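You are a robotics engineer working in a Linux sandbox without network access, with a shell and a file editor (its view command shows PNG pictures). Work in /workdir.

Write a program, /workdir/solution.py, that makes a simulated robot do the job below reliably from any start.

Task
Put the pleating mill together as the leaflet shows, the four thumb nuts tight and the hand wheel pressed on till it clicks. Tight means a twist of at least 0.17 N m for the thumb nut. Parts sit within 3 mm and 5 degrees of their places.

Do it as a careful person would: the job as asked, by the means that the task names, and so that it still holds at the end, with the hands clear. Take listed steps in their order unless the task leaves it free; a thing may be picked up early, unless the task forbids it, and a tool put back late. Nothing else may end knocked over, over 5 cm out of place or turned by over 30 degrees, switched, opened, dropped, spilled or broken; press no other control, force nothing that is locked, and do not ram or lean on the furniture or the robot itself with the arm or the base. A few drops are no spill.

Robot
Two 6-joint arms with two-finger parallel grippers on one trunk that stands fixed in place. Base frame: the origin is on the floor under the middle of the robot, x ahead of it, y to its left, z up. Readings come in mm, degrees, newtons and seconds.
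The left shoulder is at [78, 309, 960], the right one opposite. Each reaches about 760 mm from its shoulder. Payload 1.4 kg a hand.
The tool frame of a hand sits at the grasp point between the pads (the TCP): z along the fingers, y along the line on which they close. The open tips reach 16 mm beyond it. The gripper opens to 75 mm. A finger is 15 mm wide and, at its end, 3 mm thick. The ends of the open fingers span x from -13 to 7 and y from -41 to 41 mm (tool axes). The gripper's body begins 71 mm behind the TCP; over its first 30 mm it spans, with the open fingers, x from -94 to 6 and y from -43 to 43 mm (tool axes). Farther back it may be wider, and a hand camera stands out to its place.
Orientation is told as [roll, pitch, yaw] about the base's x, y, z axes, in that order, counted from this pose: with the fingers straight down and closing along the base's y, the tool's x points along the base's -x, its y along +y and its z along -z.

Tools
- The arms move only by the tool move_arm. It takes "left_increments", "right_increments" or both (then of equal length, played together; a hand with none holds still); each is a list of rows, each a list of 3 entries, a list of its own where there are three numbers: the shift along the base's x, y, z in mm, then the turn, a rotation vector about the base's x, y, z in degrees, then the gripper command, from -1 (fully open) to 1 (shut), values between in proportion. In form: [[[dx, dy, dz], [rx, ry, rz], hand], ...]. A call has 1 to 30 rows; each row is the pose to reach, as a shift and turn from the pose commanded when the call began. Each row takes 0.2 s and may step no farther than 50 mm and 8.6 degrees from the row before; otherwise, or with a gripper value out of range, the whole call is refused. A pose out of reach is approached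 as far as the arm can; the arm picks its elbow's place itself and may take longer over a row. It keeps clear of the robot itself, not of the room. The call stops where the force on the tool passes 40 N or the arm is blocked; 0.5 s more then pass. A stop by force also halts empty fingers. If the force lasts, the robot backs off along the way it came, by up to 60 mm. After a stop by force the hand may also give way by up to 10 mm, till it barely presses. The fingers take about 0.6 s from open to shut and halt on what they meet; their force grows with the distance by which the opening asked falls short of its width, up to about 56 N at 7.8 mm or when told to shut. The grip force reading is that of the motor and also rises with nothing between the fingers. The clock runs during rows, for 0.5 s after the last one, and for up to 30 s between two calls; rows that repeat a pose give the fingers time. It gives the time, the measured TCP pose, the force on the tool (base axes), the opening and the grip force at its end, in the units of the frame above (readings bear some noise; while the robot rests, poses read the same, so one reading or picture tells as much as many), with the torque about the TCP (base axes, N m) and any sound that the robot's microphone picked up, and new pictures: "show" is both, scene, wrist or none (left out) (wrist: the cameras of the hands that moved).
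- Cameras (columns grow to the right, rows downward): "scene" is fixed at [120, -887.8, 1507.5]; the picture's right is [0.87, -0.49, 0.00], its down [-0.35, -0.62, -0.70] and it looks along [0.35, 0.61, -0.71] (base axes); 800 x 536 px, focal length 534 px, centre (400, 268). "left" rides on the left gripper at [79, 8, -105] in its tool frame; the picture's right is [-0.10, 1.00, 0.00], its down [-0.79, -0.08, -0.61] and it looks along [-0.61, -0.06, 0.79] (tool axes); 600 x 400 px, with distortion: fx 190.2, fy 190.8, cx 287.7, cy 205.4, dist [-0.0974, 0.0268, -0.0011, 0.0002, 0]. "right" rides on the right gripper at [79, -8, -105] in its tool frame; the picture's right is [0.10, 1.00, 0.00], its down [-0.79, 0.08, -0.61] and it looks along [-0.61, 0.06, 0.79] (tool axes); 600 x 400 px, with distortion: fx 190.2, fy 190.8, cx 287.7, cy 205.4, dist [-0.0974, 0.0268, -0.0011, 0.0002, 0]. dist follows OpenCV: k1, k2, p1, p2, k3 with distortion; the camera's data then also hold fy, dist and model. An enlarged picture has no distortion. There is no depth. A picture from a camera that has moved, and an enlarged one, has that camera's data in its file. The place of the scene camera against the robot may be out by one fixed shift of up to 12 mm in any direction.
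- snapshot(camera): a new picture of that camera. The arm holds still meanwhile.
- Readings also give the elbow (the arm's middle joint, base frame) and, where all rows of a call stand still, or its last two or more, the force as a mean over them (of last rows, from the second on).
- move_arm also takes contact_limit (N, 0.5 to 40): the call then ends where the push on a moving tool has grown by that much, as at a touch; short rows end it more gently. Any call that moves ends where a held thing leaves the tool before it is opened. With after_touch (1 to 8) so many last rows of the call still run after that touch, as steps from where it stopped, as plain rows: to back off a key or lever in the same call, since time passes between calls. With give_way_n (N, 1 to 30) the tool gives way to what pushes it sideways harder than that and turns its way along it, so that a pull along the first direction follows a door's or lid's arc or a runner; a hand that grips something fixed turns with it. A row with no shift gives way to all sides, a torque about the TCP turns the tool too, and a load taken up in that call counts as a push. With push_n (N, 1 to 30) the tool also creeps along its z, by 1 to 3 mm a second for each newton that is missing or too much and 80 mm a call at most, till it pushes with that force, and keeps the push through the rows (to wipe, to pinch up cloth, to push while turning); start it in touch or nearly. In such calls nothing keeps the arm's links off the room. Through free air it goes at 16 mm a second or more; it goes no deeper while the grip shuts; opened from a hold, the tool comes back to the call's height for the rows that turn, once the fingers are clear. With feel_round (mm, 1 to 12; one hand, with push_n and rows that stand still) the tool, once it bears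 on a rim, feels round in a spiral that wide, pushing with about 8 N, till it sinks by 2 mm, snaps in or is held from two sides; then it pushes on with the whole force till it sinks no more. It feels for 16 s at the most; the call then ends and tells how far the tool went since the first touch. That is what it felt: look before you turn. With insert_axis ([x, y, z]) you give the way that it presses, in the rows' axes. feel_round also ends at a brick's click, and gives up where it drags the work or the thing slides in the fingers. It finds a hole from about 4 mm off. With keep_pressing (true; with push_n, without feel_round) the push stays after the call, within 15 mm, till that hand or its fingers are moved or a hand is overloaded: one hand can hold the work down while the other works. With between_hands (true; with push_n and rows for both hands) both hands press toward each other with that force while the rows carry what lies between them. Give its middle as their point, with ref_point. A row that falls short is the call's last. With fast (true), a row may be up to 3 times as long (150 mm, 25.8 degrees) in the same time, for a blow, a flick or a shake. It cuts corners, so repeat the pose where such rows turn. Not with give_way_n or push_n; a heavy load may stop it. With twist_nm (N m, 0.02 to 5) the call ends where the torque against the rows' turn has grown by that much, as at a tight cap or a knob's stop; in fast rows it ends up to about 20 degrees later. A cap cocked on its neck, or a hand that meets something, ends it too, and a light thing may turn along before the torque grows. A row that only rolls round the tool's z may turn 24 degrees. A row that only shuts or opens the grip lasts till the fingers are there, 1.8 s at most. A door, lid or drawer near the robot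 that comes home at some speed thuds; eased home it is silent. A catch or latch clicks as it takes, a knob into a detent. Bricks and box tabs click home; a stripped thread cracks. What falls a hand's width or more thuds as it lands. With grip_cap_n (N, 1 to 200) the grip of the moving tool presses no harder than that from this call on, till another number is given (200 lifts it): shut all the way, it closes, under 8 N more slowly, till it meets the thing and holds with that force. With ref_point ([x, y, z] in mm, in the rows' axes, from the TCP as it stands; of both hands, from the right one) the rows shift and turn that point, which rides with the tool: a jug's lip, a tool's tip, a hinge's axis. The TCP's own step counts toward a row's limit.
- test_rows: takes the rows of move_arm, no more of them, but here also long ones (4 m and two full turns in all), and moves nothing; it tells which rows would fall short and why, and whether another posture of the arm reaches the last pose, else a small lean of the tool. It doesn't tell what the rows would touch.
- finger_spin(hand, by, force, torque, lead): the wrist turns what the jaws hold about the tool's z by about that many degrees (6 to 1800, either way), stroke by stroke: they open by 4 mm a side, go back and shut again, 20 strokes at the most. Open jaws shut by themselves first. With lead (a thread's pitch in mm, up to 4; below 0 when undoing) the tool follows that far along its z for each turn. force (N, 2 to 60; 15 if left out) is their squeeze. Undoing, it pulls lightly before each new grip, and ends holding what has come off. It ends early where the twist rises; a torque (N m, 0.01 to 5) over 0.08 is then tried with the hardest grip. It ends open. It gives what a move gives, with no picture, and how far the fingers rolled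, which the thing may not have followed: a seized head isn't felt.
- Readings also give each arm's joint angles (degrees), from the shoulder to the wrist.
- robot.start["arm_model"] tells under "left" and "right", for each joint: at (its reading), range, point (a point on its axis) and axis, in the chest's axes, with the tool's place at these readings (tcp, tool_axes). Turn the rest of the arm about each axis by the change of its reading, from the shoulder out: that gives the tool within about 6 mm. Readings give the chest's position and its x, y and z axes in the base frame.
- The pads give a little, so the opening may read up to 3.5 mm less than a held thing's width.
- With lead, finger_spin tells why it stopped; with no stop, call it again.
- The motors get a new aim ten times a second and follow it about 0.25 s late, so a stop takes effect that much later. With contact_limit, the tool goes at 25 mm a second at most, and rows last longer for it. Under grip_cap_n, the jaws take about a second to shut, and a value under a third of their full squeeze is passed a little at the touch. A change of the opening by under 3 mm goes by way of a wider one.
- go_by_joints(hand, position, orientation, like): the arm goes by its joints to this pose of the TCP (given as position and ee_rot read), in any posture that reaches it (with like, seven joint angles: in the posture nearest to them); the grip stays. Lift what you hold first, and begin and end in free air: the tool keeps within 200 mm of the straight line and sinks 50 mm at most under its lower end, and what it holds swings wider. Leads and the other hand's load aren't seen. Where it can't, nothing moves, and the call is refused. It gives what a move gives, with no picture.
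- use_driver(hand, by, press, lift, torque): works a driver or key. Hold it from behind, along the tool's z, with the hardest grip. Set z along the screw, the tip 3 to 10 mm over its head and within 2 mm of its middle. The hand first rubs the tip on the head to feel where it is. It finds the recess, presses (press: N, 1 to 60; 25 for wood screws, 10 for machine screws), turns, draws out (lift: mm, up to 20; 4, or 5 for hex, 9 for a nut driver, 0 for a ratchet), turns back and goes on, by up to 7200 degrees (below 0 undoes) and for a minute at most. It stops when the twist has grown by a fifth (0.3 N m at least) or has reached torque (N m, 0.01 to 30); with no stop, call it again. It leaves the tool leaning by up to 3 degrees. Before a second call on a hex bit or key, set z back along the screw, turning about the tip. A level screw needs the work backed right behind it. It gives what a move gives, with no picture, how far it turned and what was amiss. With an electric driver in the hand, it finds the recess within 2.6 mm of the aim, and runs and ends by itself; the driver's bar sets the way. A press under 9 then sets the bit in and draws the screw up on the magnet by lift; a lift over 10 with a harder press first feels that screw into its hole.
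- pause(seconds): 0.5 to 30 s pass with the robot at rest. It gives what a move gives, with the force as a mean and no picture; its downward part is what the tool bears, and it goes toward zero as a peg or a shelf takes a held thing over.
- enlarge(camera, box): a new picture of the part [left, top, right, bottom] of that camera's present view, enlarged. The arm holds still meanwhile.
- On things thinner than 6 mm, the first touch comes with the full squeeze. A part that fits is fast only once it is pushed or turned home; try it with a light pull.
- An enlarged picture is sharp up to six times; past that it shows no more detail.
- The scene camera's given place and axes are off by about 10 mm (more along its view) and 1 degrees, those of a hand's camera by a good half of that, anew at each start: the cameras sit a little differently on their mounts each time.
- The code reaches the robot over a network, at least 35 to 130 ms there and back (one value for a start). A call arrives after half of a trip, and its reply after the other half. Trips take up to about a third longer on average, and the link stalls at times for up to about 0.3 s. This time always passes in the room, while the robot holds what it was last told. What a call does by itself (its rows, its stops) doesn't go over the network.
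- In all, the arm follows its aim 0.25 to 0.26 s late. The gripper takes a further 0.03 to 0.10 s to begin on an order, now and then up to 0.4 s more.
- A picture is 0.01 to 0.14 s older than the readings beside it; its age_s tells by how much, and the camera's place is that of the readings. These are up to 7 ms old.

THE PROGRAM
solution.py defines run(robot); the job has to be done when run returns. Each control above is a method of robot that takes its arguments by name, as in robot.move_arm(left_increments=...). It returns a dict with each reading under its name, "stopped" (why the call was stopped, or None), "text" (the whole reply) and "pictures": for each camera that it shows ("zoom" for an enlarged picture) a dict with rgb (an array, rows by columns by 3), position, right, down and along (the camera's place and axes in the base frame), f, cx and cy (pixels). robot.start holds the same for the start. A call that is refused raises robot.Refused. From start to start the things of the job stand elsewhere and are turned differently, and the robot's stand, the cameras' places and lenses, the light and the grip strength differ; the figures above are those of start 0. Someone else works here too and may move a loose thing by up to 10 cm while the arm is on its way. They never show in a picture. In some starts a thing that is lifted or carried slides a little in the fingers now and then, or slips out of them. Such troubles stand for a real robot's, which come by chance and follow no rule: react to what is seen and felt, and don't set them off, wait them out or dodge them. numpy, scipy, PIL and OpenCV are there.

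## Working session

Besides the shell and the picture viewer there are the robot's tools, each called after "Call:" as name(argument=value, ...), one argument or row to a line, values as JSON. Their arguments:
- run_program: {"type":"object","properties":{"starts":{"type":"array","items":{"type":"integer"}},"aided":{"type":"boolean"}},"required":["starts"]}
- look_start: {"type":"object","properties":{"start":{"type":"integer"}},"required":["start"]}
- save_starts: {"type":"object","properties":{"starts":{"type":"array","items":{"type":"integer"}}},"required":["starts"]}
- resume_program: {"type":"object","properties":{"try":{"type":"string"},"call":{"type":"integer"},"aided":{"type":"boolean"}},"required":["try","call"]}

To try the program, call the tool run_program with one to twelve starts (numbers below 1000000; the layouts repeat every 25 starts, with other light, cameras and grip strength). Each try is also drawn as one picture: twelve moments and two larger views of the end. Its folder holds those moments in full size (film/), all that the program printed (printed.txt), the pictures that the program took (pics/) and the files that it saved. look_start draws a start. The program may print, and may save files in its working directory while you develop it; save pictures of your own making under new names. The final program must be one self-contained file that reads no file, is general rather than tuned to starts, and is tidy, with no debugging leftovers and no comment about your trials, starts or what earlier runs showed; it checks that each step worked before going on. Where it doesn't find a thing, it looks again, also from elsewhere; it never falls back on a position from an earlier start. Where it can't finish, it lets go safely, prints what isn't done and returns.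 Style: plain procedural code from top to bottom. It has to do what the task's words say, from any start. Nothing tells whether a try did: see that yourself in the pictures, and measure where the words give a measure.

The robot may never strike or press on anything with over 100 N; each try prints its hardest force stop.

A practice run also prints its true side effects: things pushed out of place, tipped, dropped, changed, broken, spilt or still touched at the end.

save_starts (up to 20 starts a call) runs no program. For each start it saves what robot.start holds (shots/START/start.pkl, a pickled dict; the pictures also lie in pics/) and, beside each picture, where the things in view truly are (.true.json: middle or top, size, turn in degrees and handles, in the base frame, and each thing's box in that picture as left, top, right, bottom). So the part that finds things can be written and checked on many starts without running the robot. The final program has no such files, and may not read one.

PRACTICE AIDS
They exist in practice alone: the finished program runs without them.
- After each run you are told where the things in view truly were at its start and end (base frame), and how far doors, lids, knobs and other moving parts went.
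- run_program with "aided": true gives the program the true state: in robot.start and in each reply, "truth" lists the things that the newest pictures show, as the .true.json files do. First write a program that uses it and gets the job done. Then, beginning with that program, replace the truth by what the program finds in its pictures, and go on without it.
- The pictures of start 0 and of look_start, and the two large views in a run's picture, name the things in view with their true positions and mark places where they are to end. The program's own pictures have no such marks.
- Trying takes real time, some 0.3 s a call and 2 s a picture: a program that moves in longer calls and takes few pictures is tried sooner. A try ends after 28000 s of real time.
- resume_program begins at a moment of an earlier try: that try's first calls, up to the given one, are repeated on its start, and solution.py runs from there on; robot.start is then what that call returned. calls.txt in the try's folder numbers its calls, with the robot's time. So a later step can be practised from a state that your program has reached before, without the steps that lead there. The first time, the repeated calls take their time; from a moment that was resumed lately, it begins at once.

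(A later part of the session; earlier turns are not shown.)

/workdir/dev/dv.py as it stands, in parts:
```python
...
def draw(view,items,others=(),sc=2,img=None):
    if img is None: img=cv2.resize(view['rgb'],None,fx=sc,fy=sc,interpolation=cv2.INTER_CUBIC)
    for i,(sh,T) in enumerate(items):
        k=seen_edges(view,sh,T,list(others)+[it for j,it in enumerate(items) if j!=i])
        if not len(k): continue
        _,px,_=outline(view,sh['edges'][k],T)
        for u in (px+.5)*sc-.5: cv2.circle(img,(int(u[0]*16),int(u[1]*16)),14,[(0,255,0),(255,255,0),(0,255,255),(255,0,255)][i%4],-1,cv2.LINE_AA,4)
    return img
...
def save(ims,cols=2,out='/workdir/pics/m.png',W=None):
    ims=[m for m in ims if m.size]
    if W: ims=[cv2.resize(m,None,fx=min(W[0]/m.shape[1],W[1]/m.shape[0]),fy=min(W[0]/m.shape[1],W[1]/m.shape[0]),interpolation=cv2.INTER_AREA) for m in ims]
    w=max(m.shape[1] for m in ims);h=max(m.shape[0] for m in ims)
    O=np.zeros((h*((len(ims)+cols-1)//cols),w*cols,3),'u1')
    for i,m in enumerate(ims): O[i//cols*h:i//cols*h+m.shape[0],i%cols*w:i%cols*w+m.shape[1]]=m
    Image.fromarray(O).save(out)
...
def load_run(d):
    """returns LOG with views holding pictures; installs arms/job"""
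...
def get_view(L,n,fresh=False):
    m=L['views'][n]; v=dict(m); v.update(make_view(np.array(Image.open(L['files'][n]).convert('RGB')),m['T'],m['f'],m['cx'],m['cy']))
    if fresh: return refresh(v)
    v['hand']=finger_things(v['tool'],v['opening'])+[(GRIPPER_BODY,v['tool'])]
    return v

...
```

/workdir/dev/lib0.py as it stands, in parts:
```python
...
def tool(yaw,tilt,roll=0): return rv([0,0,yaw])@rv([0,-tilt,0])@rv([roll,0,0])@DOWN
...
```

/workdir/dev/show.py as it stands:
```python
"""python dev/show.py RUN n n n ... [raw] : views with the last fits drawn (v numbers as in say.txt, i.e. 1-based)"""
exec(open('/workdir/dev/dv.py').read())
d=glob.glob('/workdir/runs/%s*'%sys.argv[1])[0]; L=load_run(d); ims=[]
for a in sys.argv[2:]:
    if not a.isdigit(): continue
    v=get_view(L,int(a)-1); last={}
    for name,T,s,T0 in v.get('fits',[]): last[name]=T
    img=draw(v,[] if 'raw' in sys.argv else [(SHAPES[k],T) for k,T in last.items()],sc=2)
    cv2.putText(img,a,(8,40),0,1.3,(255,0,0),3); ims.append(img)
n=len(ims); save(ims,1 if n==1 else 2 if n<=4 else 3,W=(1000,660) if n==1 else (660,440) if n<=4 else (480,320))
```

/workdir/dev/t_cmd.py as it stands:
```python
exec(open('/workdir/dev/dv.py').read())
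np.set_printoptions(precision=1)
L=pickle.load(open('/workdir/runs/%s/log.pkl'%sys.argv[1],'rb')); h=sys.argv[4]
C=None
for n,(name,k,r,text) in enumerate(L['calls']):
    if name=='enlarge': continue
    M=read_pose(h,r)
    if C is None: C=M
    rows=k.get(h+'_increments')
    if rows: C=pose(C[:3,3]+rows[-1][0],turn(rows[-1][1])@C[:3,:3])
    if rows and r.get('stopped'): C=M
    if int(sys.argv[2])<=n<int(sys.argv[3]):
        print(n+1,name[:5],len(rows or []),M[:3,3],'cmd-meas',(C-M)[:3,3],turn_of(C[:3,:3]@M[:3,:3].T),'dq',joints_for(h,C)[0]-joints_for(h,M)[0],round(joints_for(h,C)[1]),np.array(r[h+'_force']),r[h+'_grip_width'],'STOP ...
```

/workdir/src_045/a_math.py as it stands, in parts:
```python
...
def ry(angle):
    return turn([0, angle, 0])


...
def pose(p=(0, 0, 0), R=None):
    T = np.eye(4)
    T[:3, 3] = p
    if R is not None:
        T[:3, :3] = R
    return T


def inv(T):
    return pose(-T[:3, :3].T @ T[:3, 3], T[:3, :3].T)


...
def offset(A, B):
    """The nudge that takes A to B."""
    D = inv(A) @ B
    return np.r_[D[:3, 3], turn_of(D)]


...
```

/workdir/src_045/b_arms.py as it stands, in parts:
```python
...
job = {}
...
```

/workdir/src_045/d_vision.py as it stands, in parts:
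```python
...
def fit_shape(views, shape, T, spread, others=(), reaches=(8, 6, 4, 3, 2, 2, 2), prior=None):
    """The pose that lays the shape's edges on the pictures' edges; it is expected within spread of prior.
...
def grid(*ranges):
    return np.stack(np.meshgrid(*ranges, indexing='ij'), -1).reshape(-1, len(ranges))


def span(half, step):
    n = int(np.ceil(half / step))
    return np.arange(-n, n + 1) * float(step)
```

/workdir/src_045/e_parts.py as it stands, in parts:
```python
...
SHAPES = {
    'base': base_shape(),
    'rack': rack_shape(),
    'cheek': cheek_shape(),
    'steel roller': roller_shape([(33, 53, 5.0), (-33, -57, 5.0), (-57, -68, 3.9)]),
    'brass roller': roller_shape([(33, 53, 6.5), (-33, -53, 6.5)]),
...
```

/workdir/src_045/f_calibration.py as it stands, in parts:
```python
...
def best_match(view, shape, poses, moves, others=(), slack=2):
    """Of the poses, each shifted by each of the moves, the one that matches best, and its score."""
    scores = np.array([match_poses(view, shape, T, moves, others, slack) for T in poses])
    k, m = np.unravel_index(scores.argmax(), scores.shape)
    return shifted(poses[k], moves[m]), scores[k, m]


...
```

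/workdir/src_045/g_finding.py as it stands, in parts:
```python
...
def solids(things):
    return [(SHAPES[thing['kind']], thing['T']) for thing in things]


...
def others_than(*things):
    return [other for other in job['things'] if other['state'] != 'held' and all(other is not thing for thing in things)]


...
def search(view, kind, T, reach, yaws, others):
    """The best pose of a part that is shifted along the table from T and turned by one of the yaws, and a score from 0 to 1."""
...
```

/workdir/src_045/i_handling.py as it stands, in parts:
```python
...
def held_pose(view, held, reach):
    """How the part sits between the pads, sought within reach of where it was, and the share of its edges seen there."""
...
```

View /workdir/runs/045_start330/film.png

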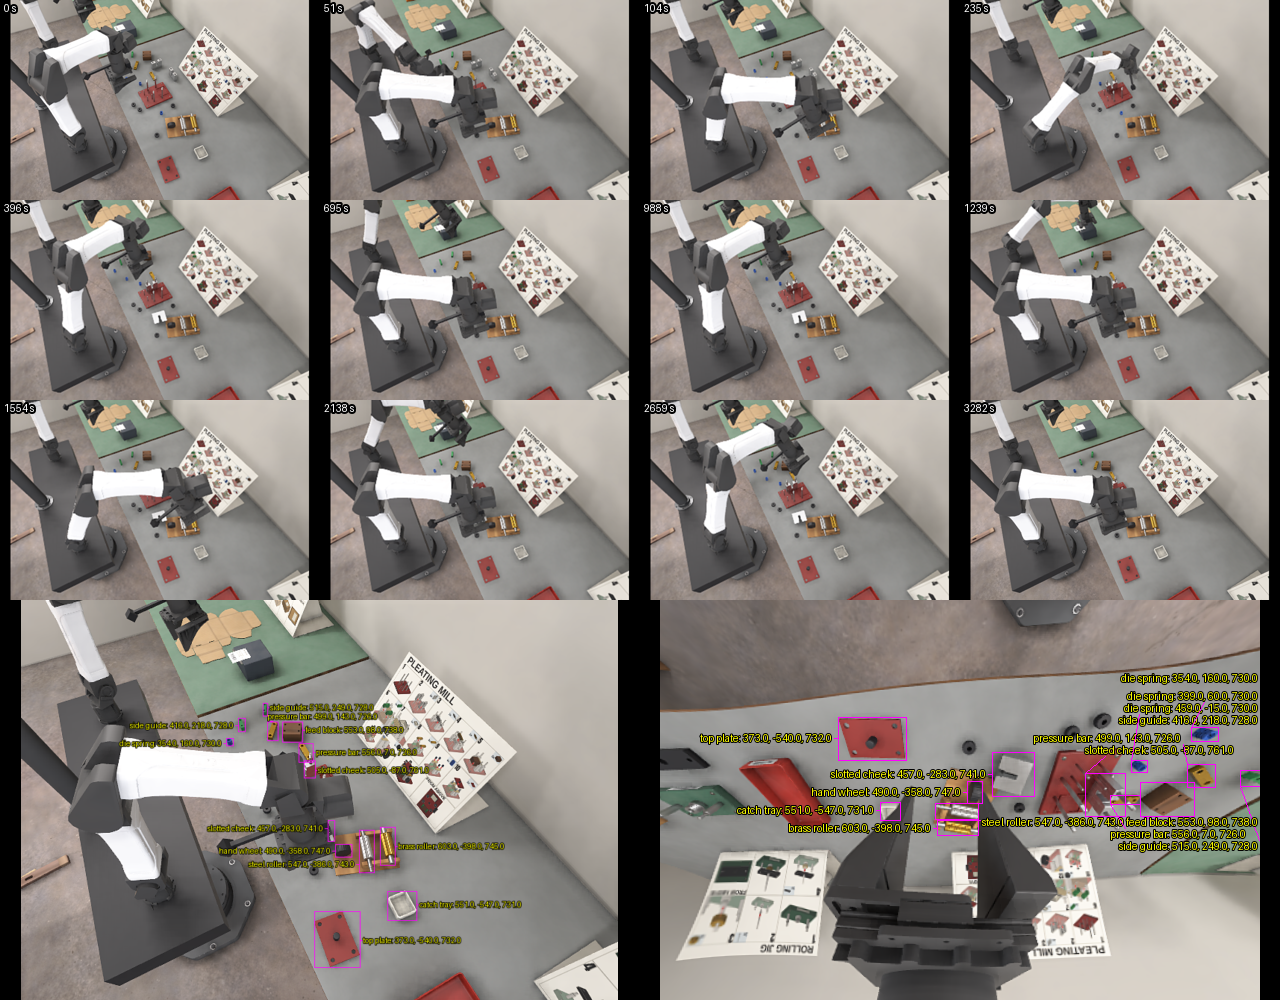

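```bash
cd /workdir; awk '$1>=262 && $1<=300' runs/045_start330/say.txt | cut -c1-190; python dev/t_cmd.py 045_start330 150 177 right | cut -c1-200; python dev/show.py 045_start330 63 65 66 67 69 71
```

```text
 262 c151 v62 shut 17.90 56.00
 264 c152 v62 lifted [-1.06 -0.16 28.6 ]
 264 c153 v63 held 4 [-2.71 -1.19 -1.33 -1.04  5.6   0.82] 0.37
 270 c157 v65 held 0 [ 0.68  0.34 -0.17  0.18 -0.45 -0.  ] 0.26
 270 c157 v65 held 4 [ 3.49  0.59 -2.56 -0.14 -4.42 -0.54] 0.38
 270 c157 v65 mill [-2.26  2.75 -0.2   0.35  0.27  0.31] 0.63 [ 0.01 -0.01  0.14] 0.62 531
 272 c158 v65   down [ 0.4  -9.41  0.69] 11.70
 275 c159 v65   down [ 0.6  -9.5  -1.28] 11.47
 277 c160 v65   down [ 0.41 -8.7   1.14] 10.48
 277 c162 v67 held 0 [ 0.03  0.23 -0.09  0.02  0.02  0.01] 0.35
 277 c162 v67 mill [ 0.35  2.21  0.72  0.33 -0.12  0.01] 0.63 [ 0.01 -0.04  0.14] 0.63 504
 277 c162 v67 line up [  0.17 -12.27   0.74  -2.25   0.26  -0.03] 12.30
 280 c163 v67   down [-0.78 -8.73 -0.35] 10.68
 282 c164 v67   down [-0.38 -8.72 -2.42] 10.38
 284 c165 v67   down [-1.56 -7.9  -1.17] 9.15
 284 c167 v69 held 0 [ 0.02 -0.41 -0.2  -0.3  -0.09 -0.13] 0.26
 284 c167 v69 held 4 [ 1.37 -0.37 -5.71  0.11 -7.18 -0.37] 0.39
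 284 c167 v69 mill [ 0.3   1.74 -0.29  0.22 -0.11  0.03] 0.64 [ 0.02 -0.01  0.02] 0.64 546
 284 c167 v69 line up [-6.71 -9.71 -4.34 -1.19  7.58 -0.32] 11.98
 287 c168 v69   down [-4.74 -7.11 -3.34] 11.01
 289 c169 v69   down [-3.16 -7.53 -5.03] 10.07
 292 c170 v69   down [-3.93 -4.03 -3.18] 7.14
 292 c172 v71 held 0 [-0.08 -0.1   0.13 -0.17  0.1  -0.27] 0.23
 292 c172 v71 held 4 [ 5.44 -0.09  0.96  0.34 -6.35 -0.58] 0.33
 292 c172 v71 mill [ 0.71  0.89  0.39  0.02 -0.07  0.01] 0.60 [-0.01 -0.04  0.02] 0.58 545
 292 c172 v71 line up [-6.91 -5.01  0.07 -0.27  7.7  -0.68] 8.92
 294 c173 v71   down [-0.61 -3.04 -1.22] 4.53
 297 c174 v71   down [ 0.86 -2.76 -2.13] 3.56
 297 c175 v71 !! move_arm stopped in row 8 (right hand): the held thing left the tool; the commanded pose is now the measured one thud
 299 c175 v71 STOPPED stopped in row 8 (right hand): the held thing left the tool; the commanded pose is now the measured one
 299 c175 v71   down [11.41 44.45  7.77] 55.53
151 move_ 1 [ 407.4 -280.5  766.1] cmd-meas [-0.8 -0.9 -0.5] [-0.   0.2 -0.1] dq [-0.1  0.1 -0.   0.1 -0.  -0.1] 194 [0.2 0.4 0.6] 17.9 
152 move_ 7 [ 406.1 -280.7  794.6] cmd-meas [ 4.7 -0.2  5.4] [ 0.2 -1.2  0. ] dq [-0.1 -0.8 -0.3 -0.2 -0.1 -0.1] 187 [ 0.9  1.  -3.3] 16.7 
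154 move_ 17 [ 519.3 -180.   894.4] cmd-meas [ 2.3 10.   4.4] [ 1.6 -0.7  0.4] dq [ 0.6  0.3 -1.7  0.2 -1.4  0.4] 13 [-13.9  -5.7  -4.1] 16.7 
155 pause 0 [ 519.4 -180.1  894.8] cmd-meas [ 2.2 10.1  4. ] [ 1.6 -0.7  0.4] dq [ 0.6  0.3 -1.5  0.1 -1.4  0.4] 13 [-3.6 -2.9 -0.9] 16.7 
158 move_ 8 [ 516.3 -177.8  890.5] cmd-meas [ 4.1 18.4  5.5] [ 4.3 -1.2  0.3] dq [ 0.6 -0.2 -0.8 -1.2 -3.7  1.2] 35 [ 3.3 -1.7  0.4] 16.7 
159 move_ 8 [ 516.5 -177.9  888.5] cmd-meas [ 3.1 25.8  3.7] [ 5.8 -1.   0.2] dq [ 0.9 -0.2 -0.3 -2.  -5.1  1.8] 35 [ 1.9 -1.6  0.7] 16.8 
160 move_ 8 [ 516.3 -177.1  890.9] cmd-meas [ 3.5 29.3  5.1] [ 6.7 -1.4  0.3] dq [ 1.1 -0.7  0.4 -2.8 -5.7  2.1] 35 [ 2.3 -2.1  0.2] 16.8 
163 move_ 8 [ 515.1 -175.6  890. ] cmd-meas [ 4.3 38.3  5.5] [ 8.9 -1.4  0.4] dq [ 1.4 -0.4  0.  -3.4 -7.7  2.7] 37 [ 3.5 -4.7  0. ] 16.8 
164 move_ 8 [ 515.5 -175.6  887.9] cmd-meas [ 4.  45.1  4.7] [10.1 -1.4  0.5] dq [ 1.7 -0.3  0.2 -4.  -8.8  3.3] 37 [ 1.5 -5.7  0.8] 16.8 
165 move_ 8 [ 514.3 -174.8  889.1] cmd-meas [ 5.8 48.3  7.8] [10.4 -1.9  0.5] dq [ 2.  -0.3 -0.5 -4.  -8.9  3.6] 37 [-1.7 -7.2 -0.7] 17.3 
168 move_ 9 [ 508.9 -173.4  892.1] cmd-meas [11.4 55.8  8.5] [12.3 -3.   1.8] dq [  2.1   0.1  -0.5  -6.1 -10.1   4. ] 64 [ 3.3 -6.4  2.6] 17.3 
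169 move_ 8 [ 510.5 -173.8  890.4] cmd-meas [13.6 61.9 13. ] [13.4 -3.9  2.1] dq [  2.4  -0.2  -0.6  -6.9 -10.7   4.5] 64 [ 1.7 -7.4  2.1] 17.3 
170 move_ 8 [ 509.7 -170.3  892.2] cmd-meas [15.8 61.8 13.5] [13.3 -4.6  2.3] dq [  2.4  -0.3  -0.3  -7.8 -10.5   4.3] 64 [ 1.8 -7.3  2.3] 17.4 
173 move_ 9 [ 508.7 -168.4  892.4] cmd-meas [17.7 65.2 15.5] [14.3 -4.7  3.5] dq [  2.4   0.4  -1.   -8.2 -11.    4.8] 93 [-1.4 -9.1  2.9] 17.6 
174 move_ 8 [ 510.2 -168.1  891.5] cmd-meas [16.7 67.3 17.3] [14.7 -4.8  3.6] dq [  2.6   0.2  -0.8  -8.4 -11.3   5.1] 93 [ -1.2 -10.1   1.9] 17.8 
175 move_ 8 [ 520.4 -120.4  901.5] cmd-meas [0. 0. 0.] [0. 0. 0.] dq [0. 0. 0. 0. 0. 0.] 93 [-8.  -2.  -0.9] 7.7 STOP
176 move_ 9 [ 521.8 -119.5  885.5] cmd-meas [-1.2 -0.8 -3.8] [-0.2  0.4 -0. ] dq [-0.   0.3  0.2 -0.1  0.1 -0. ] 100 [-0.2  0.9  1.8] 7.7 
177 move_ 6 [ 522.4 -118.5  853.3] cmd-meas [-1.5 -1.7 -3.1] [-0.2  0.4 -0. ] dq [-0.1  0.2  0.3  0.   0.  -0.1] 110 [2.4 1.5 2.4] 7.7 
```

View /workdir/pics/m.png

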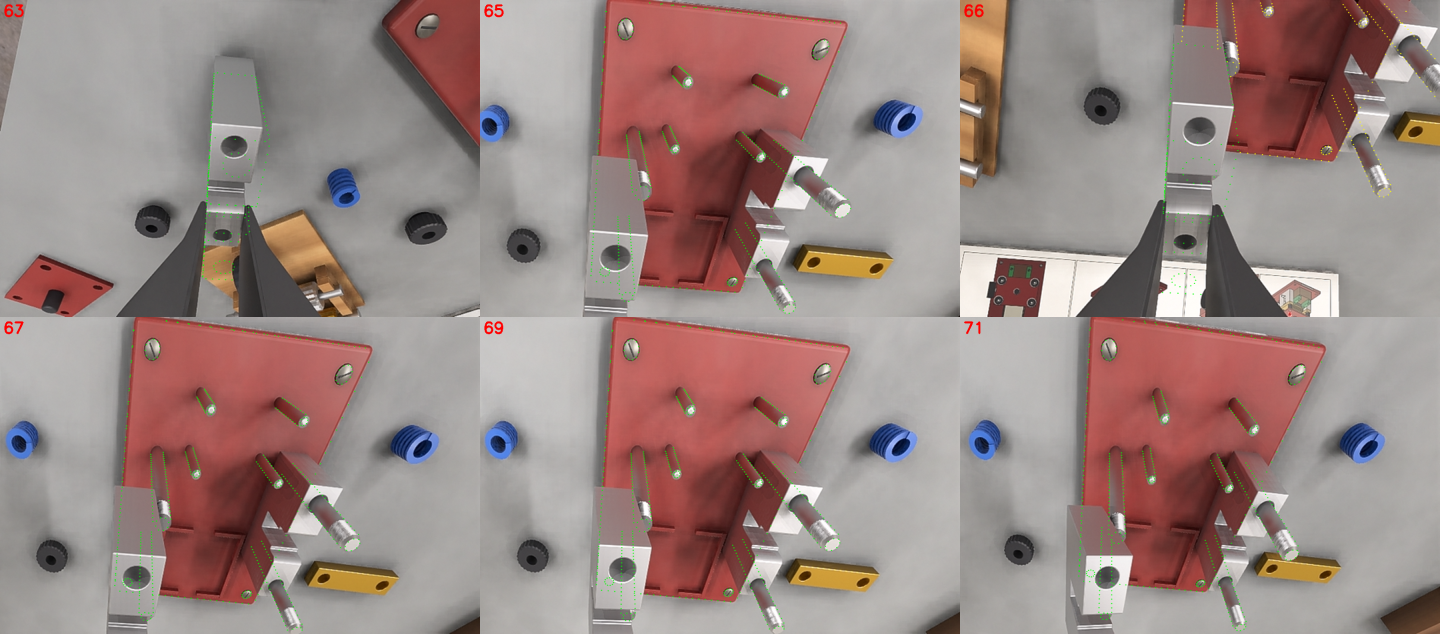

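```bash
cd /workdir; cat dev/dv.py; cat src/d_vision.py
```

```text
import sys, pickle, glob, time
import numpy as np
np.set_printoptions(precision=2,suppress=True,linewidth=200)
for f in sorted(glob.glob('/workdir/src/[a-y]_*.py')): exec(compile(open(f).read(),f,'exec'))
from PIL import Image
def picview(p,T=None):
    if T is None:
        R=np.c_[p['right'],p['down'],p['along']]; u,_,v=np.linalg.svd(R); T=pose(p['position'],u@v)
    return make_view(p['rgb'],T,p['f'],p['cx'],p['cy'])
def draw(view,items,others=(),sc=2,img=None):
    if img is None: img=cv2.resize(view['rgb'],None,fx=sc,fy=sc,interpolation=cv2.INTER_CUBIC)
    for i,(sh,T) in enumerate(items):
        k=seen_edges(view,sh,T,list(others)+[it for j,it in enumerate(items) if j!=i])
        if not len(k): continue
        _,px,_=outline(view,sh['edges'][k],T)
        for u in (px+.5)*sc-.5: cv2.circle(img,(int(u[0]*16),int(u[1]*16)),14,[(0,255,0),(255,255,0),(0,255,255),(255,0,255)][i%4],-1,cv2.LINE_AA,4)
    return img
def crop(img,view,sh,T,sc=2,m=15):
    u=(project(view,apply(T,sh['corners']))+.5)*sc
    a=np.maximum(u.min(0)-m,0).astype(int); b=(u.max(0)+m).astype(int); return img[a[1]:max(b[1],a[1]+2),a[0]:max(b[0],a[0]+2)]
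def save(ims,cols=2,out='/workdir/pics/m.png',W=None):
    ims=[m for m in ims if m.size]
    if W: ims=[cv2.resize(m,None,fx=min(W[0]/m.shape[1],W[1]/m.shape[0]),fy=min(W[0]/m.shape[1],W[1]/m.shape[0]),interpolation=cv2.INTER_AREA) for m in ims]
    w=max(m.shape[1] for m in ims);h=max(m.shape[0] for m in ims)
    O=np.zeros((h*((len(ims)+cols-1)//cols),w*cols,3),'u1')
    for i,m in enumerate(ims): O[i//cols*h:i//cols*h+m.shape[0],i%cols*w:i%cols*w+m.shape[1]]=m
    Image.fromarray(O).save(out)
def fit_geo(build,G,names,obs,iters=5,reach=(4,3,2.5,2,2),spread=(20,20,20,10,10,10),verbose=True):
    """obs: list of [view,T,others]"""
    G=dict(G)
    for it in range(iters):
        rc=reach[min(it,len(reach)-1)]
        sh=build(G); dsh=[build({**G,n:G[n]+1e-3}) for n in names]
        A=np.eye(len(names))*1.0; b=np.zeros(len(names)); ss=[]
        for o in obs:
            v,T,others=o
            T,s,n=fit_shape([v],sh,T,np.array(spread,float),others,reaches=(rc,rc,rc)); o[1]=T; ss.append(s)
            k=seen_edges(v,sh,T,others)
            if len(k)<10: continue
            P,px,nr=outline(v,sh['edges'][k],T); gap,w=find_edges(v,px,nr,rc); w=w/(1+(gap/(.35*rc))**2)**2
            J=pixel_rates(v,P,nr,T)
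            D=np.array([np.sum((outline(v,d['edges'][k],T)[1]-px)*nr,1)/1e-3 if len(d['edges'])==len(sh['edges']) else 0*gap for d in dsh]).T
            H=J.T@(J*w[:,None])+np.diag(1/np.square(spread)); Pm=lambda X: X-J@np.linalg.solve(H,J.T@(X*(w[:,None] if X.ndim>1 else w)))
            D2=Pm(D); A+=D2.T@(D2*w[:,None]); b+=D2.T@(w*gap)
        d=np.linalg.solve(A,b)*1.3
        for n,x in zip(names,d): G[n]+=x
        if verbose and (it==iters-1): print('share %.3f'%np.mean(ss),{n:round(float(G[n]),2) for n in names})
    return G
def load_run(d):
    """returns LOG with views holding pictures; installs arms/job"""
    L=pickle.load(open(d+'/log.pkl','rb'))
    if 'arms' in L: arms.update(L['arms']); job.update(L['job'])
    else:
        a,j=pickle.loads(L['states'][max(L['states'])][1]); arms.update(a); job.update(j)
    for a in arms.values(): a.pop('skin',None)
    L['files']=sorted(glob.glob(d+'/pics/*_zoom.png'),key=lambda f:int(f.split('/')[-1].split('_')[0]))[-len(L['views']):]
    return L
def get_view(L,n,fresh=False):
    m=L['views'][n]; v=dict(m); v.update(make_view(np.array(Image.open(L['files'][n]).convert('RGB')),m['T'],m['f'],m['cx'],m['cy']))
    if fresh: return refresh(v)
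    v['hand']=finger_things(v['tool'],v['opening'])+[(GRIPPER_BODY,v['tool'])]
    return v

def recal(L):
    """recalibrate an old log under the present model"""
    for h in HANDS:
        arms[h]['errors']=np.r_[arms[h]['errors'][:16],0,0,0]; arms[h]['shift']=np.zeros(3)
    job['sightings']=[s for s in job['sightings'] if joints_for(s[0],chain(s[0],s[1])[0])[1]>22 or s[0]=='left']
    calibrate(); calibrate()
# ---------------------------------------------------------------- fitting shapes to pictures
# A view is a picture without distortion: rgb, tone (what edges are sought in), T (camera pose), f, cx, cy.

def make_view(rgb, T, f, cx, cy):
    tone = cv2.GaussianBlur(np.sqrt(rgb.astype(np.float32) + 12) * 16, (0, 0), 0.7)
    return {'rgb': rgb, 'tone': tone, 'T': T, 'f': f, 'cx': cx, 'cy': cy}


def project(view, points):
    c = apply(inv(view['T']), points)
    return c[..., :2] / np.maximum(c[..., 2:], 1) * view['f'] + [view['cx'] - 0.5, view['cy'] - 0.5]


def in_picture(view, pixels, margin=3):
    height, width = view['rgb'].shape[:2]
    return np.all((pixels > margin) & (pixels < [width - 1 - margin, height - 1 - margin]), -1)


def sample(image, pixels):
    pixels = np.ascontiguousarray(pixels, np.float32)
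    return cv2.remap(image, pixels, None, cv2.INTER_LINEAR, borderMode=cv2.BORDER_REPLICATE)


def hidden(eye, points, things, grow=-0.35):
    """Which points a solid of things, a list of (shape, pose), hides from the eye."""
    result = np.zeros(len(points), bool)
    for shape, T in things:
        if not shape['solids']:
            continue
        back = inv(T)
        start, path = apply(back, eye), (points - eye) @ T[:3, :3]
        middle = shape['corners'].mean(0)
        along = np.clip(path @ (middle - start) / norm(path) ** 2, 0, 1)
        near = np.flatnonzero(norm(start + path * along[:, None] - middle) < norm(shape['corners'] - middle).max() + 3)
        for planes in shape['solids'] if len(near) else ():
            depth = planes[:, :3] @ start + planes[:, 3] - grow
            rate = path[near] @ planes[:, :3].T
            cross = -depth / np.where(np.abs(rate) < 1e-9, 1e-9, rate)
            enter = np.where(rate < -1e-9, cross, 0).max(1)
            leave = np.where(rate >= -1e-9, cross, 1).min(1)
            result[near] |= np.maximum(enter, 0) < np.minimum(leave, 1)
    return result


def outline(view, edges, T):
    """The edge samples in space as this view sees them, their pixels and the picture's normals there."""
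    points, tangents, radius = apply(T, edges[:, :3]), edges[:, 3:6] @ T[:3, :3].T, edges[:, 6:7]
    to_eye = view['T'][:3, 3] - points
    to_eye -= tangents * np.sum(to_eye * tangents, 1, keepdims=True)
    share = np.clip(np.abs(radius) / np.maximum(norm(to_eye), 1e-6)[:, None], 0, 1)
    to_eye = unit(to_eye)
    points = points + radius * np.sqrt(1 - share ** 2) * np.cross(tangents, to_eye) + np.abs(radius) * share * to_eye
    pixels = project(view, points)
    along = unit(project(view, points + 0.2 * tangents) - pixels)
    return points, pixels, np.c_[-along[:, 1], along[:, 0]]


def seen_edges(view, shape, T, others=()):
    points, pixels, _ = outline(view, shape['edges'], T)
    eye = view['T'][:3, 3]
    keep = np.flatnonzero(in_picture(view, pixels) & ((points - eye) @ view['T'][:3, 2] > 15))
    keep = keep[~hidden(eye, points[keep], [(shape, T)] + list(others))]
    if 'hand' in view:
        keep = keep[~hidden(eye, points[keep], view['hand'], 0.6)]
    return keep


def edge_profiles(view, pixels, normals, reach):
    """Edge strength across each sample, in steps of half a pixel."""
    steps = np.arange(-reach - 1, reach + 1.01, 0.5)
    grid = pixels[:, None] + steps[None, :, None] * normals[:, None]
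    side = np.c_[normals[:, 1], -normals[:, 0]][:, None] * 1.2
    tone = (sample(view['tone'], grid - side) + sample(view['tone'], grid) + sample(view['tone'], grid + side)) / 3
    return steps[1:-1], norm(tone[:, 2:] - tone[:, :-2])


def find_edges(view, pixels, normals, reach):
    """How far along its normal the likeliest edge lies from each sample, and how sure that is."""
    steps, g = edge_profiles(view, pixels, normals, np.ceil(reach))
    inner = g[:, 1:-1]
    peaks = (inner >= g[:, :-2]) & (inner > g[:, 2:])
    merit = peaks * inner / (inner + 25) * np.exp(-(steps[1:-1] / (0.8 * reach)) ** 2)
    k, rows = merit.argmax(1) + 1, np.arange(len(g))
    before, top, after = g[rows, k - 1], g[rows, k], g[rows, k + 1]
    fine = np.clip(0.5 * (before - after) / np.minimum(before - 2 * top + after, -1e-6), -0.5, 0.5)
    return steps[k] + 0.5 * fine, (merit.max(1) > 0) * top ** 2 / (top ** 2 + 64)


def pixel_rates(view, points, normals, T):
    """Pixels along the normal for each mm and degree by which the pose T is nudged."""
    c = apply(inv(view['T']), points)
    by_point = np.c_[normals, -np.sum(normals * c[:, :2], 1) / c[:, 2]] * (view['f'] / c[:, 2:])
    by_point = by_point @ view['T'][:3, :3].T @ T[:3, :3]
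    return np.c_[by_point, np.radians(np.cross(apply(inv(T), points), by_point))]


def fit_shape(views, shape, T, spread, others=(), reaches=(8, 6, 4, 3, 2, 2, 2), prior=None):
    """The pose that lays the shape's edges on the pictures' edges; it is expected within spread of prior.

    Gives the pose, the share of the visible samples that lie on an edge, and their number."""
    prior = T if prior is None else prior
    shapes = shape if isinstance(shape, list) else [shape] * len(views)
    stiffness = np.diag(1 / np.square(spread)) if np.ndim(spread) == 1 else spread
    share, count = 0.0, 0
    for k, reach in enumerate(reaches):
        if k % 3 == 0:
            edges = [one['edges'][seen_edges(view, one, T, others)] for view, one in zip(views, shapes)]
        rates, gaps, sure = [], [], []
        for view, part in zip(views, edges):
            if len(part):
                points, pixels, normals = outline(view, part, T)
                gap, weight = find_edges(view, pixels, normals, reach)
                rates.append(pixel_rates(view, points, normals, T))
                gaps.append(gap)
                sure.append(weight)
        if not rates:
            return T, 0.0, 0
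        rates, gaps, sure = np.vstack(rates), np.concatenate(gaps), np.concatenate(sure)
        step, pull = np.zeros(6), offset(T, prior)
        for scale in (0.6, 0.4, 0.3, 0.25):
            weight = 0.6 * sure / (1 + ((gaps - rates @ step) / (scale * reach)) ** 2) ** 2
            step = np.linalg.solve(rates.T @ (rates * weight[:, None]) + stiffness, rates.T @ (weight * gaps) + stiffness @ pull)
        T = nudged(T, step)
        share, count = np.mean(sure * np.exp(-(gaps - rates @ step) ** 2 / 1.5)), len(gaps)
    return T, share, count


def edge_support(view, shape, T, others):
    """The share of the shape's outline that lies on edges. Samples that crowd together count as one,
    and the outline has to be there in both of its main directions."""
    _, pixels, normals = outline(view, shape['edges'][seen_edges(view, shape, T, others)], T)
    if len(pixels) < 8:
        return 0.0
    gaps, sure = find_edges(view, pixels, normals, 2)
    crowd = np.exp(-(norm(pixels[:, None] - pixels) / (3 * view['f'] / norm(T[:3, 3] - view['T'][:3, 3]))) ** 2).sum(1)
    weights = (normals @ ring([0, 0, 0], 1, 16)[:8, :2].T) ** 2 / crowd[:, None]
    shares = (sure * np.exp(-gaps ** 2 / 1.5)) @ weights / weights.sum(0)
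    return np.sqrt(shares.min() * shares.mean())


def edge_strength(view):
    """For each pixel, how surely an edge of each of 8 directions passes there."""
    if 'strength' not in view:
        gx, gy = (cv2.Sobel(view['tone'], cv2.CV_32F, *d, scale=0.125) for d in ((1, 0), (0, 1)))
        a, b, c = (gx * gx).sum(2), (gx * gy).sum(2), (gy * gy).sum(2)
        size, angle = a + c, 0.5 * np.arctan2(2 * b, a - c)
        around = cv2.blur(size / (size + 50), (15, 15))
        layers = [size / (size + 50) * np.cos(angle - k * np.pi / 8) ** 8 - 0.3 * around for k in range(8)]
        view['strength'] = {0: np.array(layers, np.float32)}
    return view['strength']


def match_poses(view, shape, T, moves, others=(), slack=1, limit=140):
    """How well the shape's edges match if T is shifted by each of moves (base axes)."""
    strength = edge_strength(view)
    if slack not in strength:
        disc = cv2.getStructuringElement(cv2.MORPH_ELLIPSE, (2 * slack + 1,) * 2)
        strength[slack] = np.array([cv2.blur(cv2.dilate(layer, disc), (slack + 1 | 1,) * 2) for layer in strength[0]])
    edges = shape['edges'][seen_edges(view, shape, T, others)]
    if len(edges) < 8:
        return np.zeros(len(moves))
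    edges = edges[np.linspace(0, len(edges) - 1, min(limit, len(edges))).astype(int)]
    points, _, normals = outline(view, edges, T)
    layer = np.round(np.arctan2(normals[:, 1], normals[:, 0]) * 8 / np.pi).astype(int) % 8
    pixels = project(view, points[None] + moves[:, None])
    inside = in_picture(view, pixels, 0)
    u, v = np.where(inside[..., None], np.round(pixels), 0).astype(int).transpose(2, 0, 1)
    return (strength[slack][layer, v, u] * inside).mean(1)


def grid(*ranges):
    return np.stack(np.meshgrid(*ranges, indexing='ij'), -1).reshape(-1, len(ranges))


def span(half, step):
    n = int(np.ceil(half / step))
    return np.arange(-n, n + 1) * float(step)
```

```bash
cd /workdir; python dev/show.py 045_start330 59 62 63 64
```

```text
(no output)
```

View /workdir/pics/m.png

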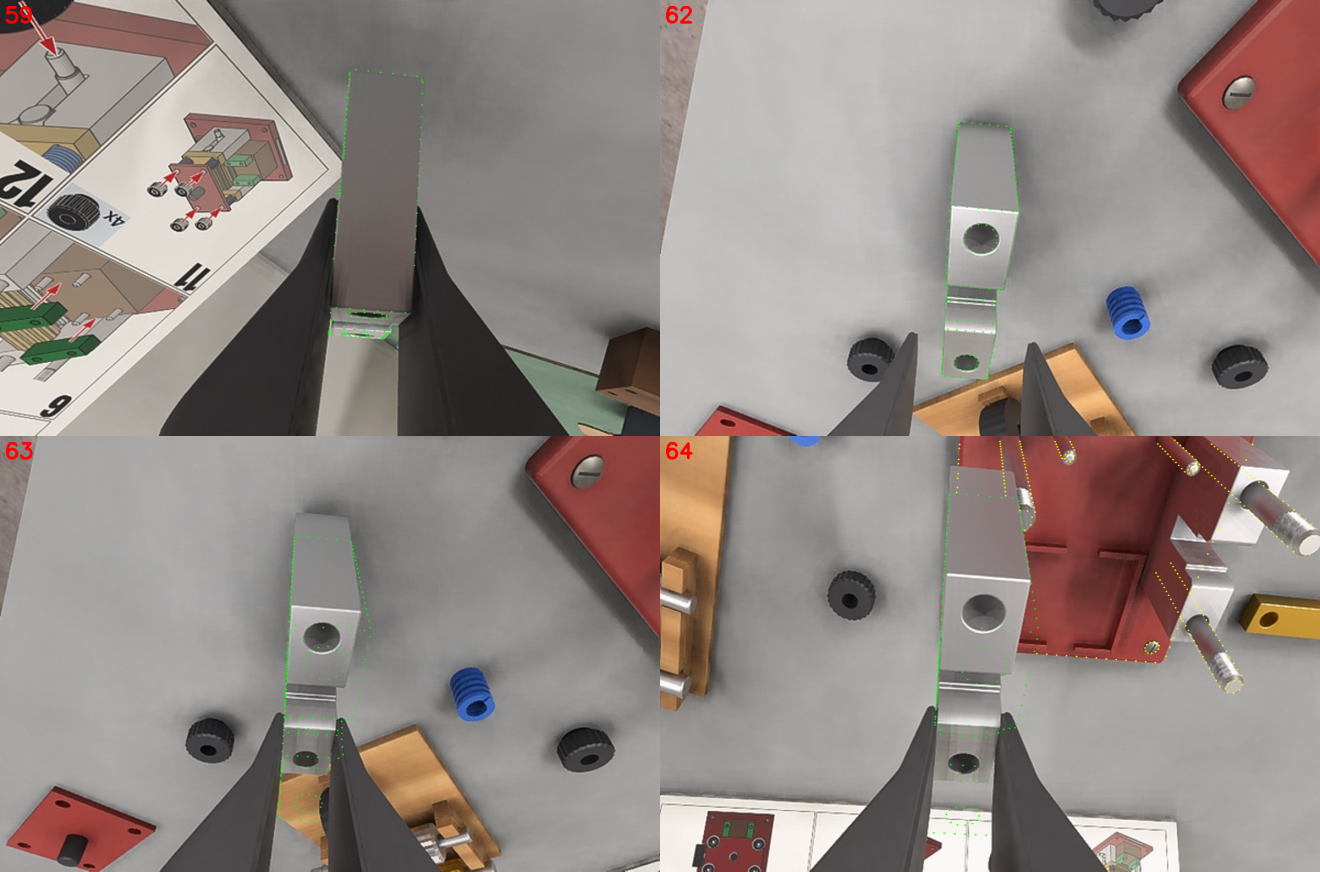

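```bash
cd /workdir; cat > dev/t_held1.py <<'EOF'
exec(open('/workdir/dev/dv.py').read())
def say(*a): print(*a)
L=load_run('runs/045_start330')
for n in (63,64,66,68,70):
    v=get_view(L,n-1); job['things']=v['things']; held=dict(L['views'][62]['held'])
    for reach in (4,10):
        t=time.time(); g,s=held_pose(v,held,reach); print('   ',n,reach,round(time.time()-t,1))
EOF
python dev/t_held1.py; grep -h ' held ' runs/04[25]_*/say.txt | wc -l; python - <<'EOF'
import re,glob,numpy as np,collections
D=collections.defaultdict(list)
for f in glob.glob('/workdir/runs/04[25]_*/say.txt')+glob.glob('/workdir/runs/038_*/say.txt'):
    kind=None; first=False
    for l in open(f):
        m=re.search(r'PLAN (.*?) (right|left)',l)
        if m: kind=m.group(1)
        if ' lifted ' in l: first=True
        if ' held ' in l and first and 'STOP' not in l and '!!' not in l:
            D[kind].append(float(l.split()[-1])); first=False
for k,v in D.items(): print(k,len(v),np.round(np.sort(v)[:10],2),np.median(v))
EOF
```

```text
held 4 [-2.71 -1.19 -1.33 -1.04  5.6   0.82] 0.37104399695721724
    63 4 0.2
held 10 [ -1.03  -0.74 -12.53  -0.75  30.93   0.06] 0.48457426475982646
    63 10 0.3
held 4 [-2.2  -0.58 -5.2  -1.16 -4.85  0.27] 0.4136892959376421
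    64 4 0.2
held 10 [ 22.83  -0.66  -1.77  -1.02 -30.49  -0.85] 0.48370666887528774
    64 10 0.4
held 4 [ 4.54 -0.86 -0.93 -1.01 -3.27  0.11] 0.36193767880753586
    66 4 0.2
held 10 [ -1.69   0.07 -11.31  -0.56  30.56  -0.5 ] 0.44834411678222524
    66 10 0.4
held 4 [ 3.53  0.49  0.45  0.43 -2.96 -0.42] 0.19804944552683912
    68 4 0.2
held 10 [-2.65 -0.6  -8.01 -0.55 29.89  0.44] 0.4036707664639464
    68 10 0.3
held 4 [-0.11 -0.8  -0.56 -0.89  4.78 -0.39] 0.22855960257670815
    70 4 0.2
held 10 [-4.36 -0.89 -9.49 -0.7  29.22 -0.34] 0.34674794610655973
    70 10 0.3
1817
thumb nut 115 [0.   0.29 0.3  0.31 0.31 0.32 0.33 0.34 0.35 0.36] 0.41
cheek 78 [0.37 0.41 0.42 0.42 0.44 0.45 0.45 0.46 0.46 0.46] 0.555
steel roller 28 [0.4  0.41 0.42 0.42 0.43 0.43 0.45 0.46 0.46 0.48] 0.49
brass roller 26 [0.38 0.43 0.44 0.45 0.46 0.46 0.46 0.47 0.48 0.49] 0.505
feed block 37 [0.58 0.68 0.71 0.73 0.73 0.74 0.75 0.76 0.76 0.76] 0.79
side guide 61 [0.58 0.59 0.6  0.61 0.62 0.62 0.62 0.62 0.62 0.63] 0.67
tray 39 [0.33 0.34 0.36 0.37 0.38 0.38 0.38 0.38 0.42 0.42] 0.47
pressure bar 68 [0.57 0.59 0.63 0.64 0.64 0.67 0.67 0.68 0.68 0.68] 0.74
spring 118 [0.42 0.42 0.44 0.44 0.44 0.44 0.44 0.45 0.46 0.46] 0.57
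top plate 24 [0.6  0.65 0.66 0.69 0.7  0.72 0.73 0.73 0.76 0.76] 0.77
hand wheel 29 [0.42 0.43 0.45 0.47 0.48 0.49 0.49 0.5  0.51 0.52] 0.53
```

```bash
cd /workdir; cat > dev/t_held1.py <<'EOF'
exec(open('/workdir/dev/dv.py').read())
def say(*a): pass
L=load_run('runs/045_start330'); ims=[]
for n in (63,64,70):
    v=get_view(L,n-1); job['things']=v['things']; held=dict(L['views'][62]['held']); tool=v['tool']; shape=SHAPES['cheek']; others=solids(others_than())
    R=np.kron(np.eye(2),held['grip'][:3,:3]); res=[]
    for angle in span(40,4):
        T=tool@pose([0,0,6],ry(angle))@pose([0,0,-6])@held['grip']
        T,m=best_match(v,shape,[T],grid(span(24,1.0),[0],span(24,1.0))@tool[:3,:3].T,others,slack=3)
        T,s,c=fit_shape([v],shape,T,R.T@np.diag(1/np.square([10,.4,10,1,13,1]))@R,others,(7,6,5,4,3,2.5,2,2),tool@held['grip'])
        res.append((s,angle,m,c,T))
    res.sort(key=lambda r:-r[0])
    for s,a,m,c,T in res[:4]: print(n,round(s,2),a,round(float(m),2),c,offset(inv(held['grip']),inv(T)@tool))
    ims.append(draw(v,[(shape,res[0][-1])]))
save(ims,2,W=(660,440))
print(held['grip'])
EOF
python dev/t_held1.py; sed -n '/^def best_match/,/^$/p' src/*.py
```

```text
63 0.68 -8.0 0.54 203 [ -2.66  -0.95 -23.12  -0.86  -0.07   0.67]
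63 0.68 4.0 0.58 204 [ -2.66  -0.92 -23.1   -0.84  -0.07   0.64]
63 0.68 -4.0 0.65 204 [ -2.67  -0.91 -23.1   -0.83  -0.07   0.64]
63 0.68 0.0 0.7 204 [ -2.67  -0.89 -23.09  -0.82  -0.07   0.63]
64 0.68 32.0 0.57 143 [ 33.69  -0.81  -3.    -1.21 -32.74  -0.65]
64 0.65 36.0 0.55 134 [ 32.04  -0.75  -2.54  -1.12 -32.02  -0.7 ]
64 0.64 4.0 0.57 202 [ -3.26  -0.65 -22.39  -1.26   1.12   0.34]
64 0.64 -4.0 0.6 202 [ -3.26  -0.65 -22.39  -1.26   1.12   0.34]
70 0.48 -12.0 0.48 224 [ -3.55  -1.53 -27.56  -0.85   8.54   0.57]
70 0.47 32.0 0.34 194 [ 26.33  -1.49 -12.53  -0.95 -33.18   0.15]
70 0.46 -4.0 0.48 224 [ -3.96  -1.52 -26.37  -0.84   7.71   0.55]
70 0.46 -8.0 0.52 224 [ -3.99  -1.52 -26.32  -0.84   7.72   0.55]
[[-0.98  0.   -0.21 22.06]
 [ 0.    1.    0.    0.  ]
 [ 0.21  0.   -0.98 44.53]
 [ 0.    0.    0.    1.  ]]
def best_match(view, shape, poses, moves, others=(), slack=2):
    """Of the poses, each shifted by each of the moves, the one that matches best, and its score."""
    scores = np.array([match_poses(view, shape, T, moves, others, slack) for T in poses])
    k, m = np.unravel_index(scores.argmax(), scores.shape)
    return shifted(poses[k], moves[m]), scores[k, m]
```

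View /workdir/pics/m.png

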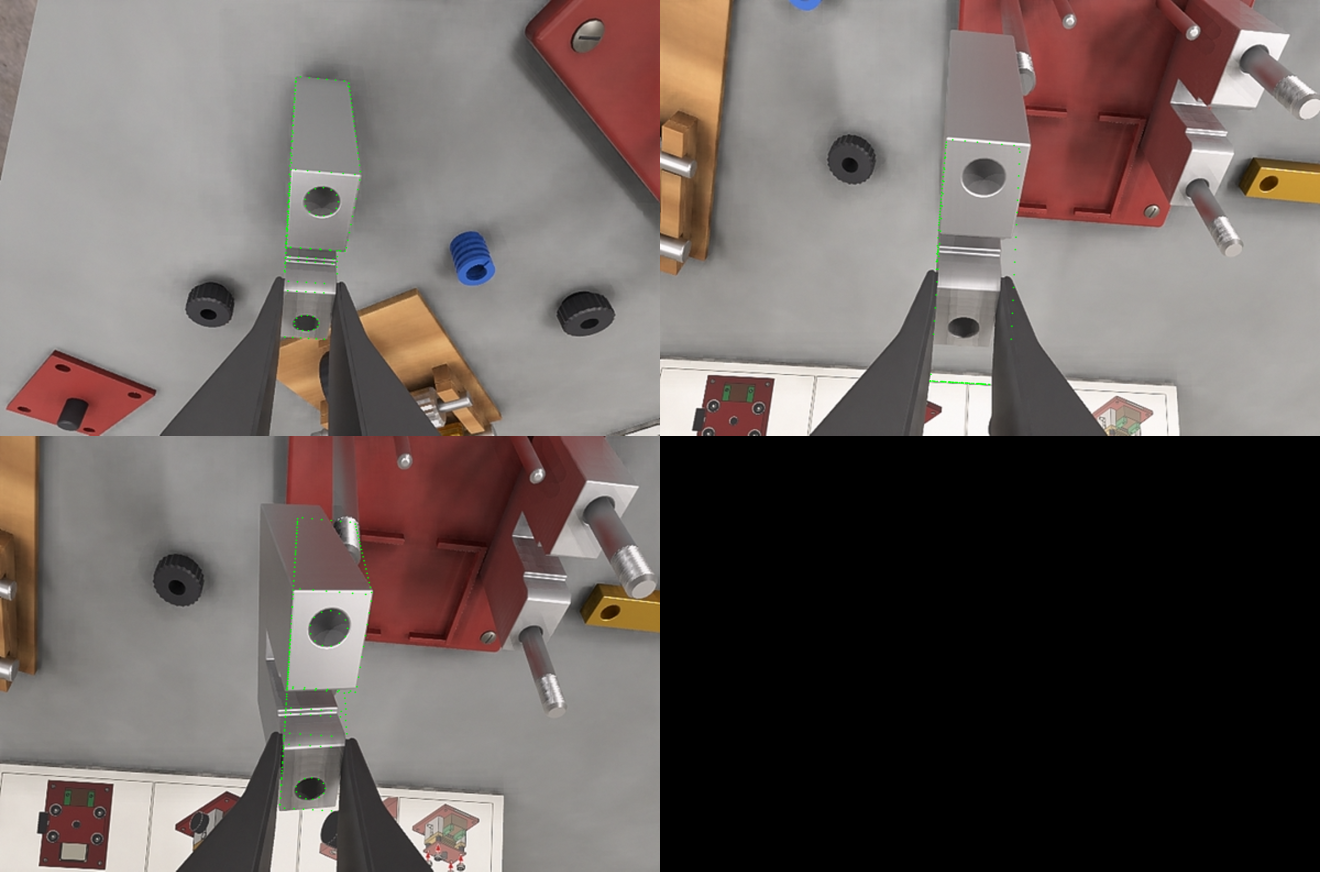

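```bash
cd /workdir; for r in runs/03[58]_* runs/04[245]_*; do awk -v r=$r '/PLAN/{p=$5" "$6" "$7" "$8} / shut /{ts=$1} / lifted /{tl=$1} /left the tool/ && /!!/{print r, "t="$1, $2, "shut@"ts, "lifted@"tl, p, $8,$9,$10, $(NF-1), $NF}' $r/say.txt; done; echo; for r in runs/03[58]_* runs/04[245]_*; do awk -v r=$r '/PLAN/{p=$5" "$6" "$7" "$8} / shut /{ts=$1} /ASIDE/{print r, $1, $2, "shut@"ts, p, "|", substr(last,1,110)} !/ down | mill /{last=$0}' $r/say.txt; done
```

```text
runs/035_start225 t=157 c103 shut@155 lifted@157 cheek right True 4.61 row 10 (right one thud
runs/035_start236 t=319 c194 shut@317 lifted@319 brass roller right True row 9 (right one None
runs/035_start51 t=186 c128 shut@184 lifted@186 cheek left False 6.02 row 9 (left one None
runs/038_start14 t=379 c233 shut@375 lifted@377 feed block left True row 1 (left one None
runs/044_start13 t=142 c86 shut@140 lifted@142 cheek left False 7.57 row 10 (left one None
runs/045_start20 t=400 c239 shut@398 lifted@400 feed block right True row 8 (right one None
runs/045_start24 t=839 c516 shut@835 lifted@837 pressure bar right True row 1 (right one None
runs/045_start309 t=633 c385 shut@633 lifted@591 pressure bar left False row 7 (left one None
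runs/045_start309 t=669 c405 shut@667 lifted@669 pressure bar left False row 18 (left one None
runs/045_start313 t=436 c257 shut@434 lifted@436 feed block right True row 9 (right one None
runs/045_start325 t=187 c110 shut@185 lifted@187 cheek right False 11.63 row 7 (right one None
runs/045_start327 t=726 c410 shut@724 lifted@726 pressure bar right True row 12 (right thud, thud
runs/045_start330 t=297 c175 shut@262 lifted@264 cheek right True 4.01 row 8 (right one thud

runs/035_start225 160 c103 shut@155 cheek right True 4.61 |  160 c103 v49 STOPPED stopped in row 10 (right hand): the held thing left the tool; the commanded pose is now 
runs/035_start236 322 c194 shut@317 brass roller right True |  322 c194 v79 STOPPED stopped in row 9 (right hand): the held thing left the tool; the commanded pose is now t
runs/035_start236 2091 c1266 shut@1989 hand wheel right True | 2088 c1265 v391 WHEEL [ -1.54 -13.49  -0.96  -1.2    0.61  -1.37] [1.0, -5.2, 0.0]
runs/035_start51 188 c128 shut@184 cheek left False 6.02 |  188 c128 v63 STOPPED stopped in row 9 (left hand): the held thing left the tool; the commanded pose is now th
runs/035_start51 1105 c727 shut@981 thumb nut right True | 1105 c727 v293 ON [ 0.14 -1.78 -0.39  0.4   0.35 -0.07]
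runs/035_start51 1224 c825 shut@1142 thumb nut right True | 1224 c825 v342 ON [ 2.36 -0.2  -0.21  0.02 -0.24 -0.05]
runs/035_start56 1033 c662 shut@883 spring left True 5.93 | 1033 c662 v253 rocked 0 [ 5.47 -5.46 28.69 -0.99 -1.09 -0.21]
runs/035_start56 1876 c1192 shut@1796 thumb nut right True | 1876 c1192 v406 ON [-0.77 -1.56 -0.88 -0.57  0.1  -0.07]
runs/035_start60 1627 c1056 shut@1534 thumb nut right True | 1627 c1056 v363 ON [ 1.05 -1.11  1.3  -0.02 -0.3  -0.02]
runs/038_start14 377 c231 shut@375 feed block left True |  377 c231 v98 lifted [ 1.37 -0.08 26.67]
runs/038_start19 1366 c841 shut@1364 thumb nut right True | 1366 c841 v299 held 10 [ 8.24  0.01  7.36  0.   -0.99 -0.  ] 0.09
runs/042_start307 1527 c1021 shut@1448 thumb nut right True | 1527 c1021 v344 ON [-0.15 -1.84  4.88 -0.12 -0.16 -0.04] [2.38 2.14 0.91 1.57 1.94 2.49 1.83 2.36 1.79 3.14]
runs/042_start318 1689 c1109 shut@1623 hand wheel right True | 1686 c1108 v334 WHEEL [  0.98 -11.12  -3.46  -1.1    0.39  -1.06] [-1.2, -1.8, 1.2]
runs/044_start13 145 c86 shut@140 cheek left False 7.57 |  145 c86 v41 STOPPED stopped in row 10 (left hand): the held thing left the tool; the commanded pose is now th
runs/045_start20 402 c239 shut@398 feed block right True |  402 c239 v93 STOPPED stopped in row 8 (right hand): the held thing left the tool; the commanded pose is now t
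runs/045_start24 390 c220 shut@246 cheek right True 11.78 |  390 c220 v83 rocked 0 [ 12.79  -0.15 101.08   0.53  -3.21   0.06]
runs/045_start24 837 c514 shut@835 pressure bar right True |  837 c514 v191 lifted [ 4.97  0.4  34.45]
runs/045_start309 635 c385 shut@633 pressure bar left False |  635 c385 v152 lifted [ 1.69 -0.14 27.44]
runs/045_start309 674 c405 shut@667 pressure bar left False |  674 c405 v157 STOPPED stopped in row 18 (left hand): the held thing left the tool; the commanded pose is now 
runs/045_start313 439 c257 shut@434 feed block right True |  439 c257 v99 STOPPED stopped in row 9 (right hand): the held thing left the tool; the commanded pose is now t
runs/045_start325 189 c110 shut@185 cheek right False 11.63 |  189 c110 v49 STOPPED stopped in row 7 (right hand): the held thing left the tool; the commanded pose is now t
runs/045_start327 729 c410 shut@724 pressure bar right True |  729 c410 v154 STOPPED stopped in row 12 (right hand): the held thing left the tool; the commanded pose is now
runs/045_start330 314 c183 shut@262 cheek right True 4.01 |  307 c181 v73 IN cheek [18.49 52.71  1.72  9.13 -3.51  1.87] False 0.00
```

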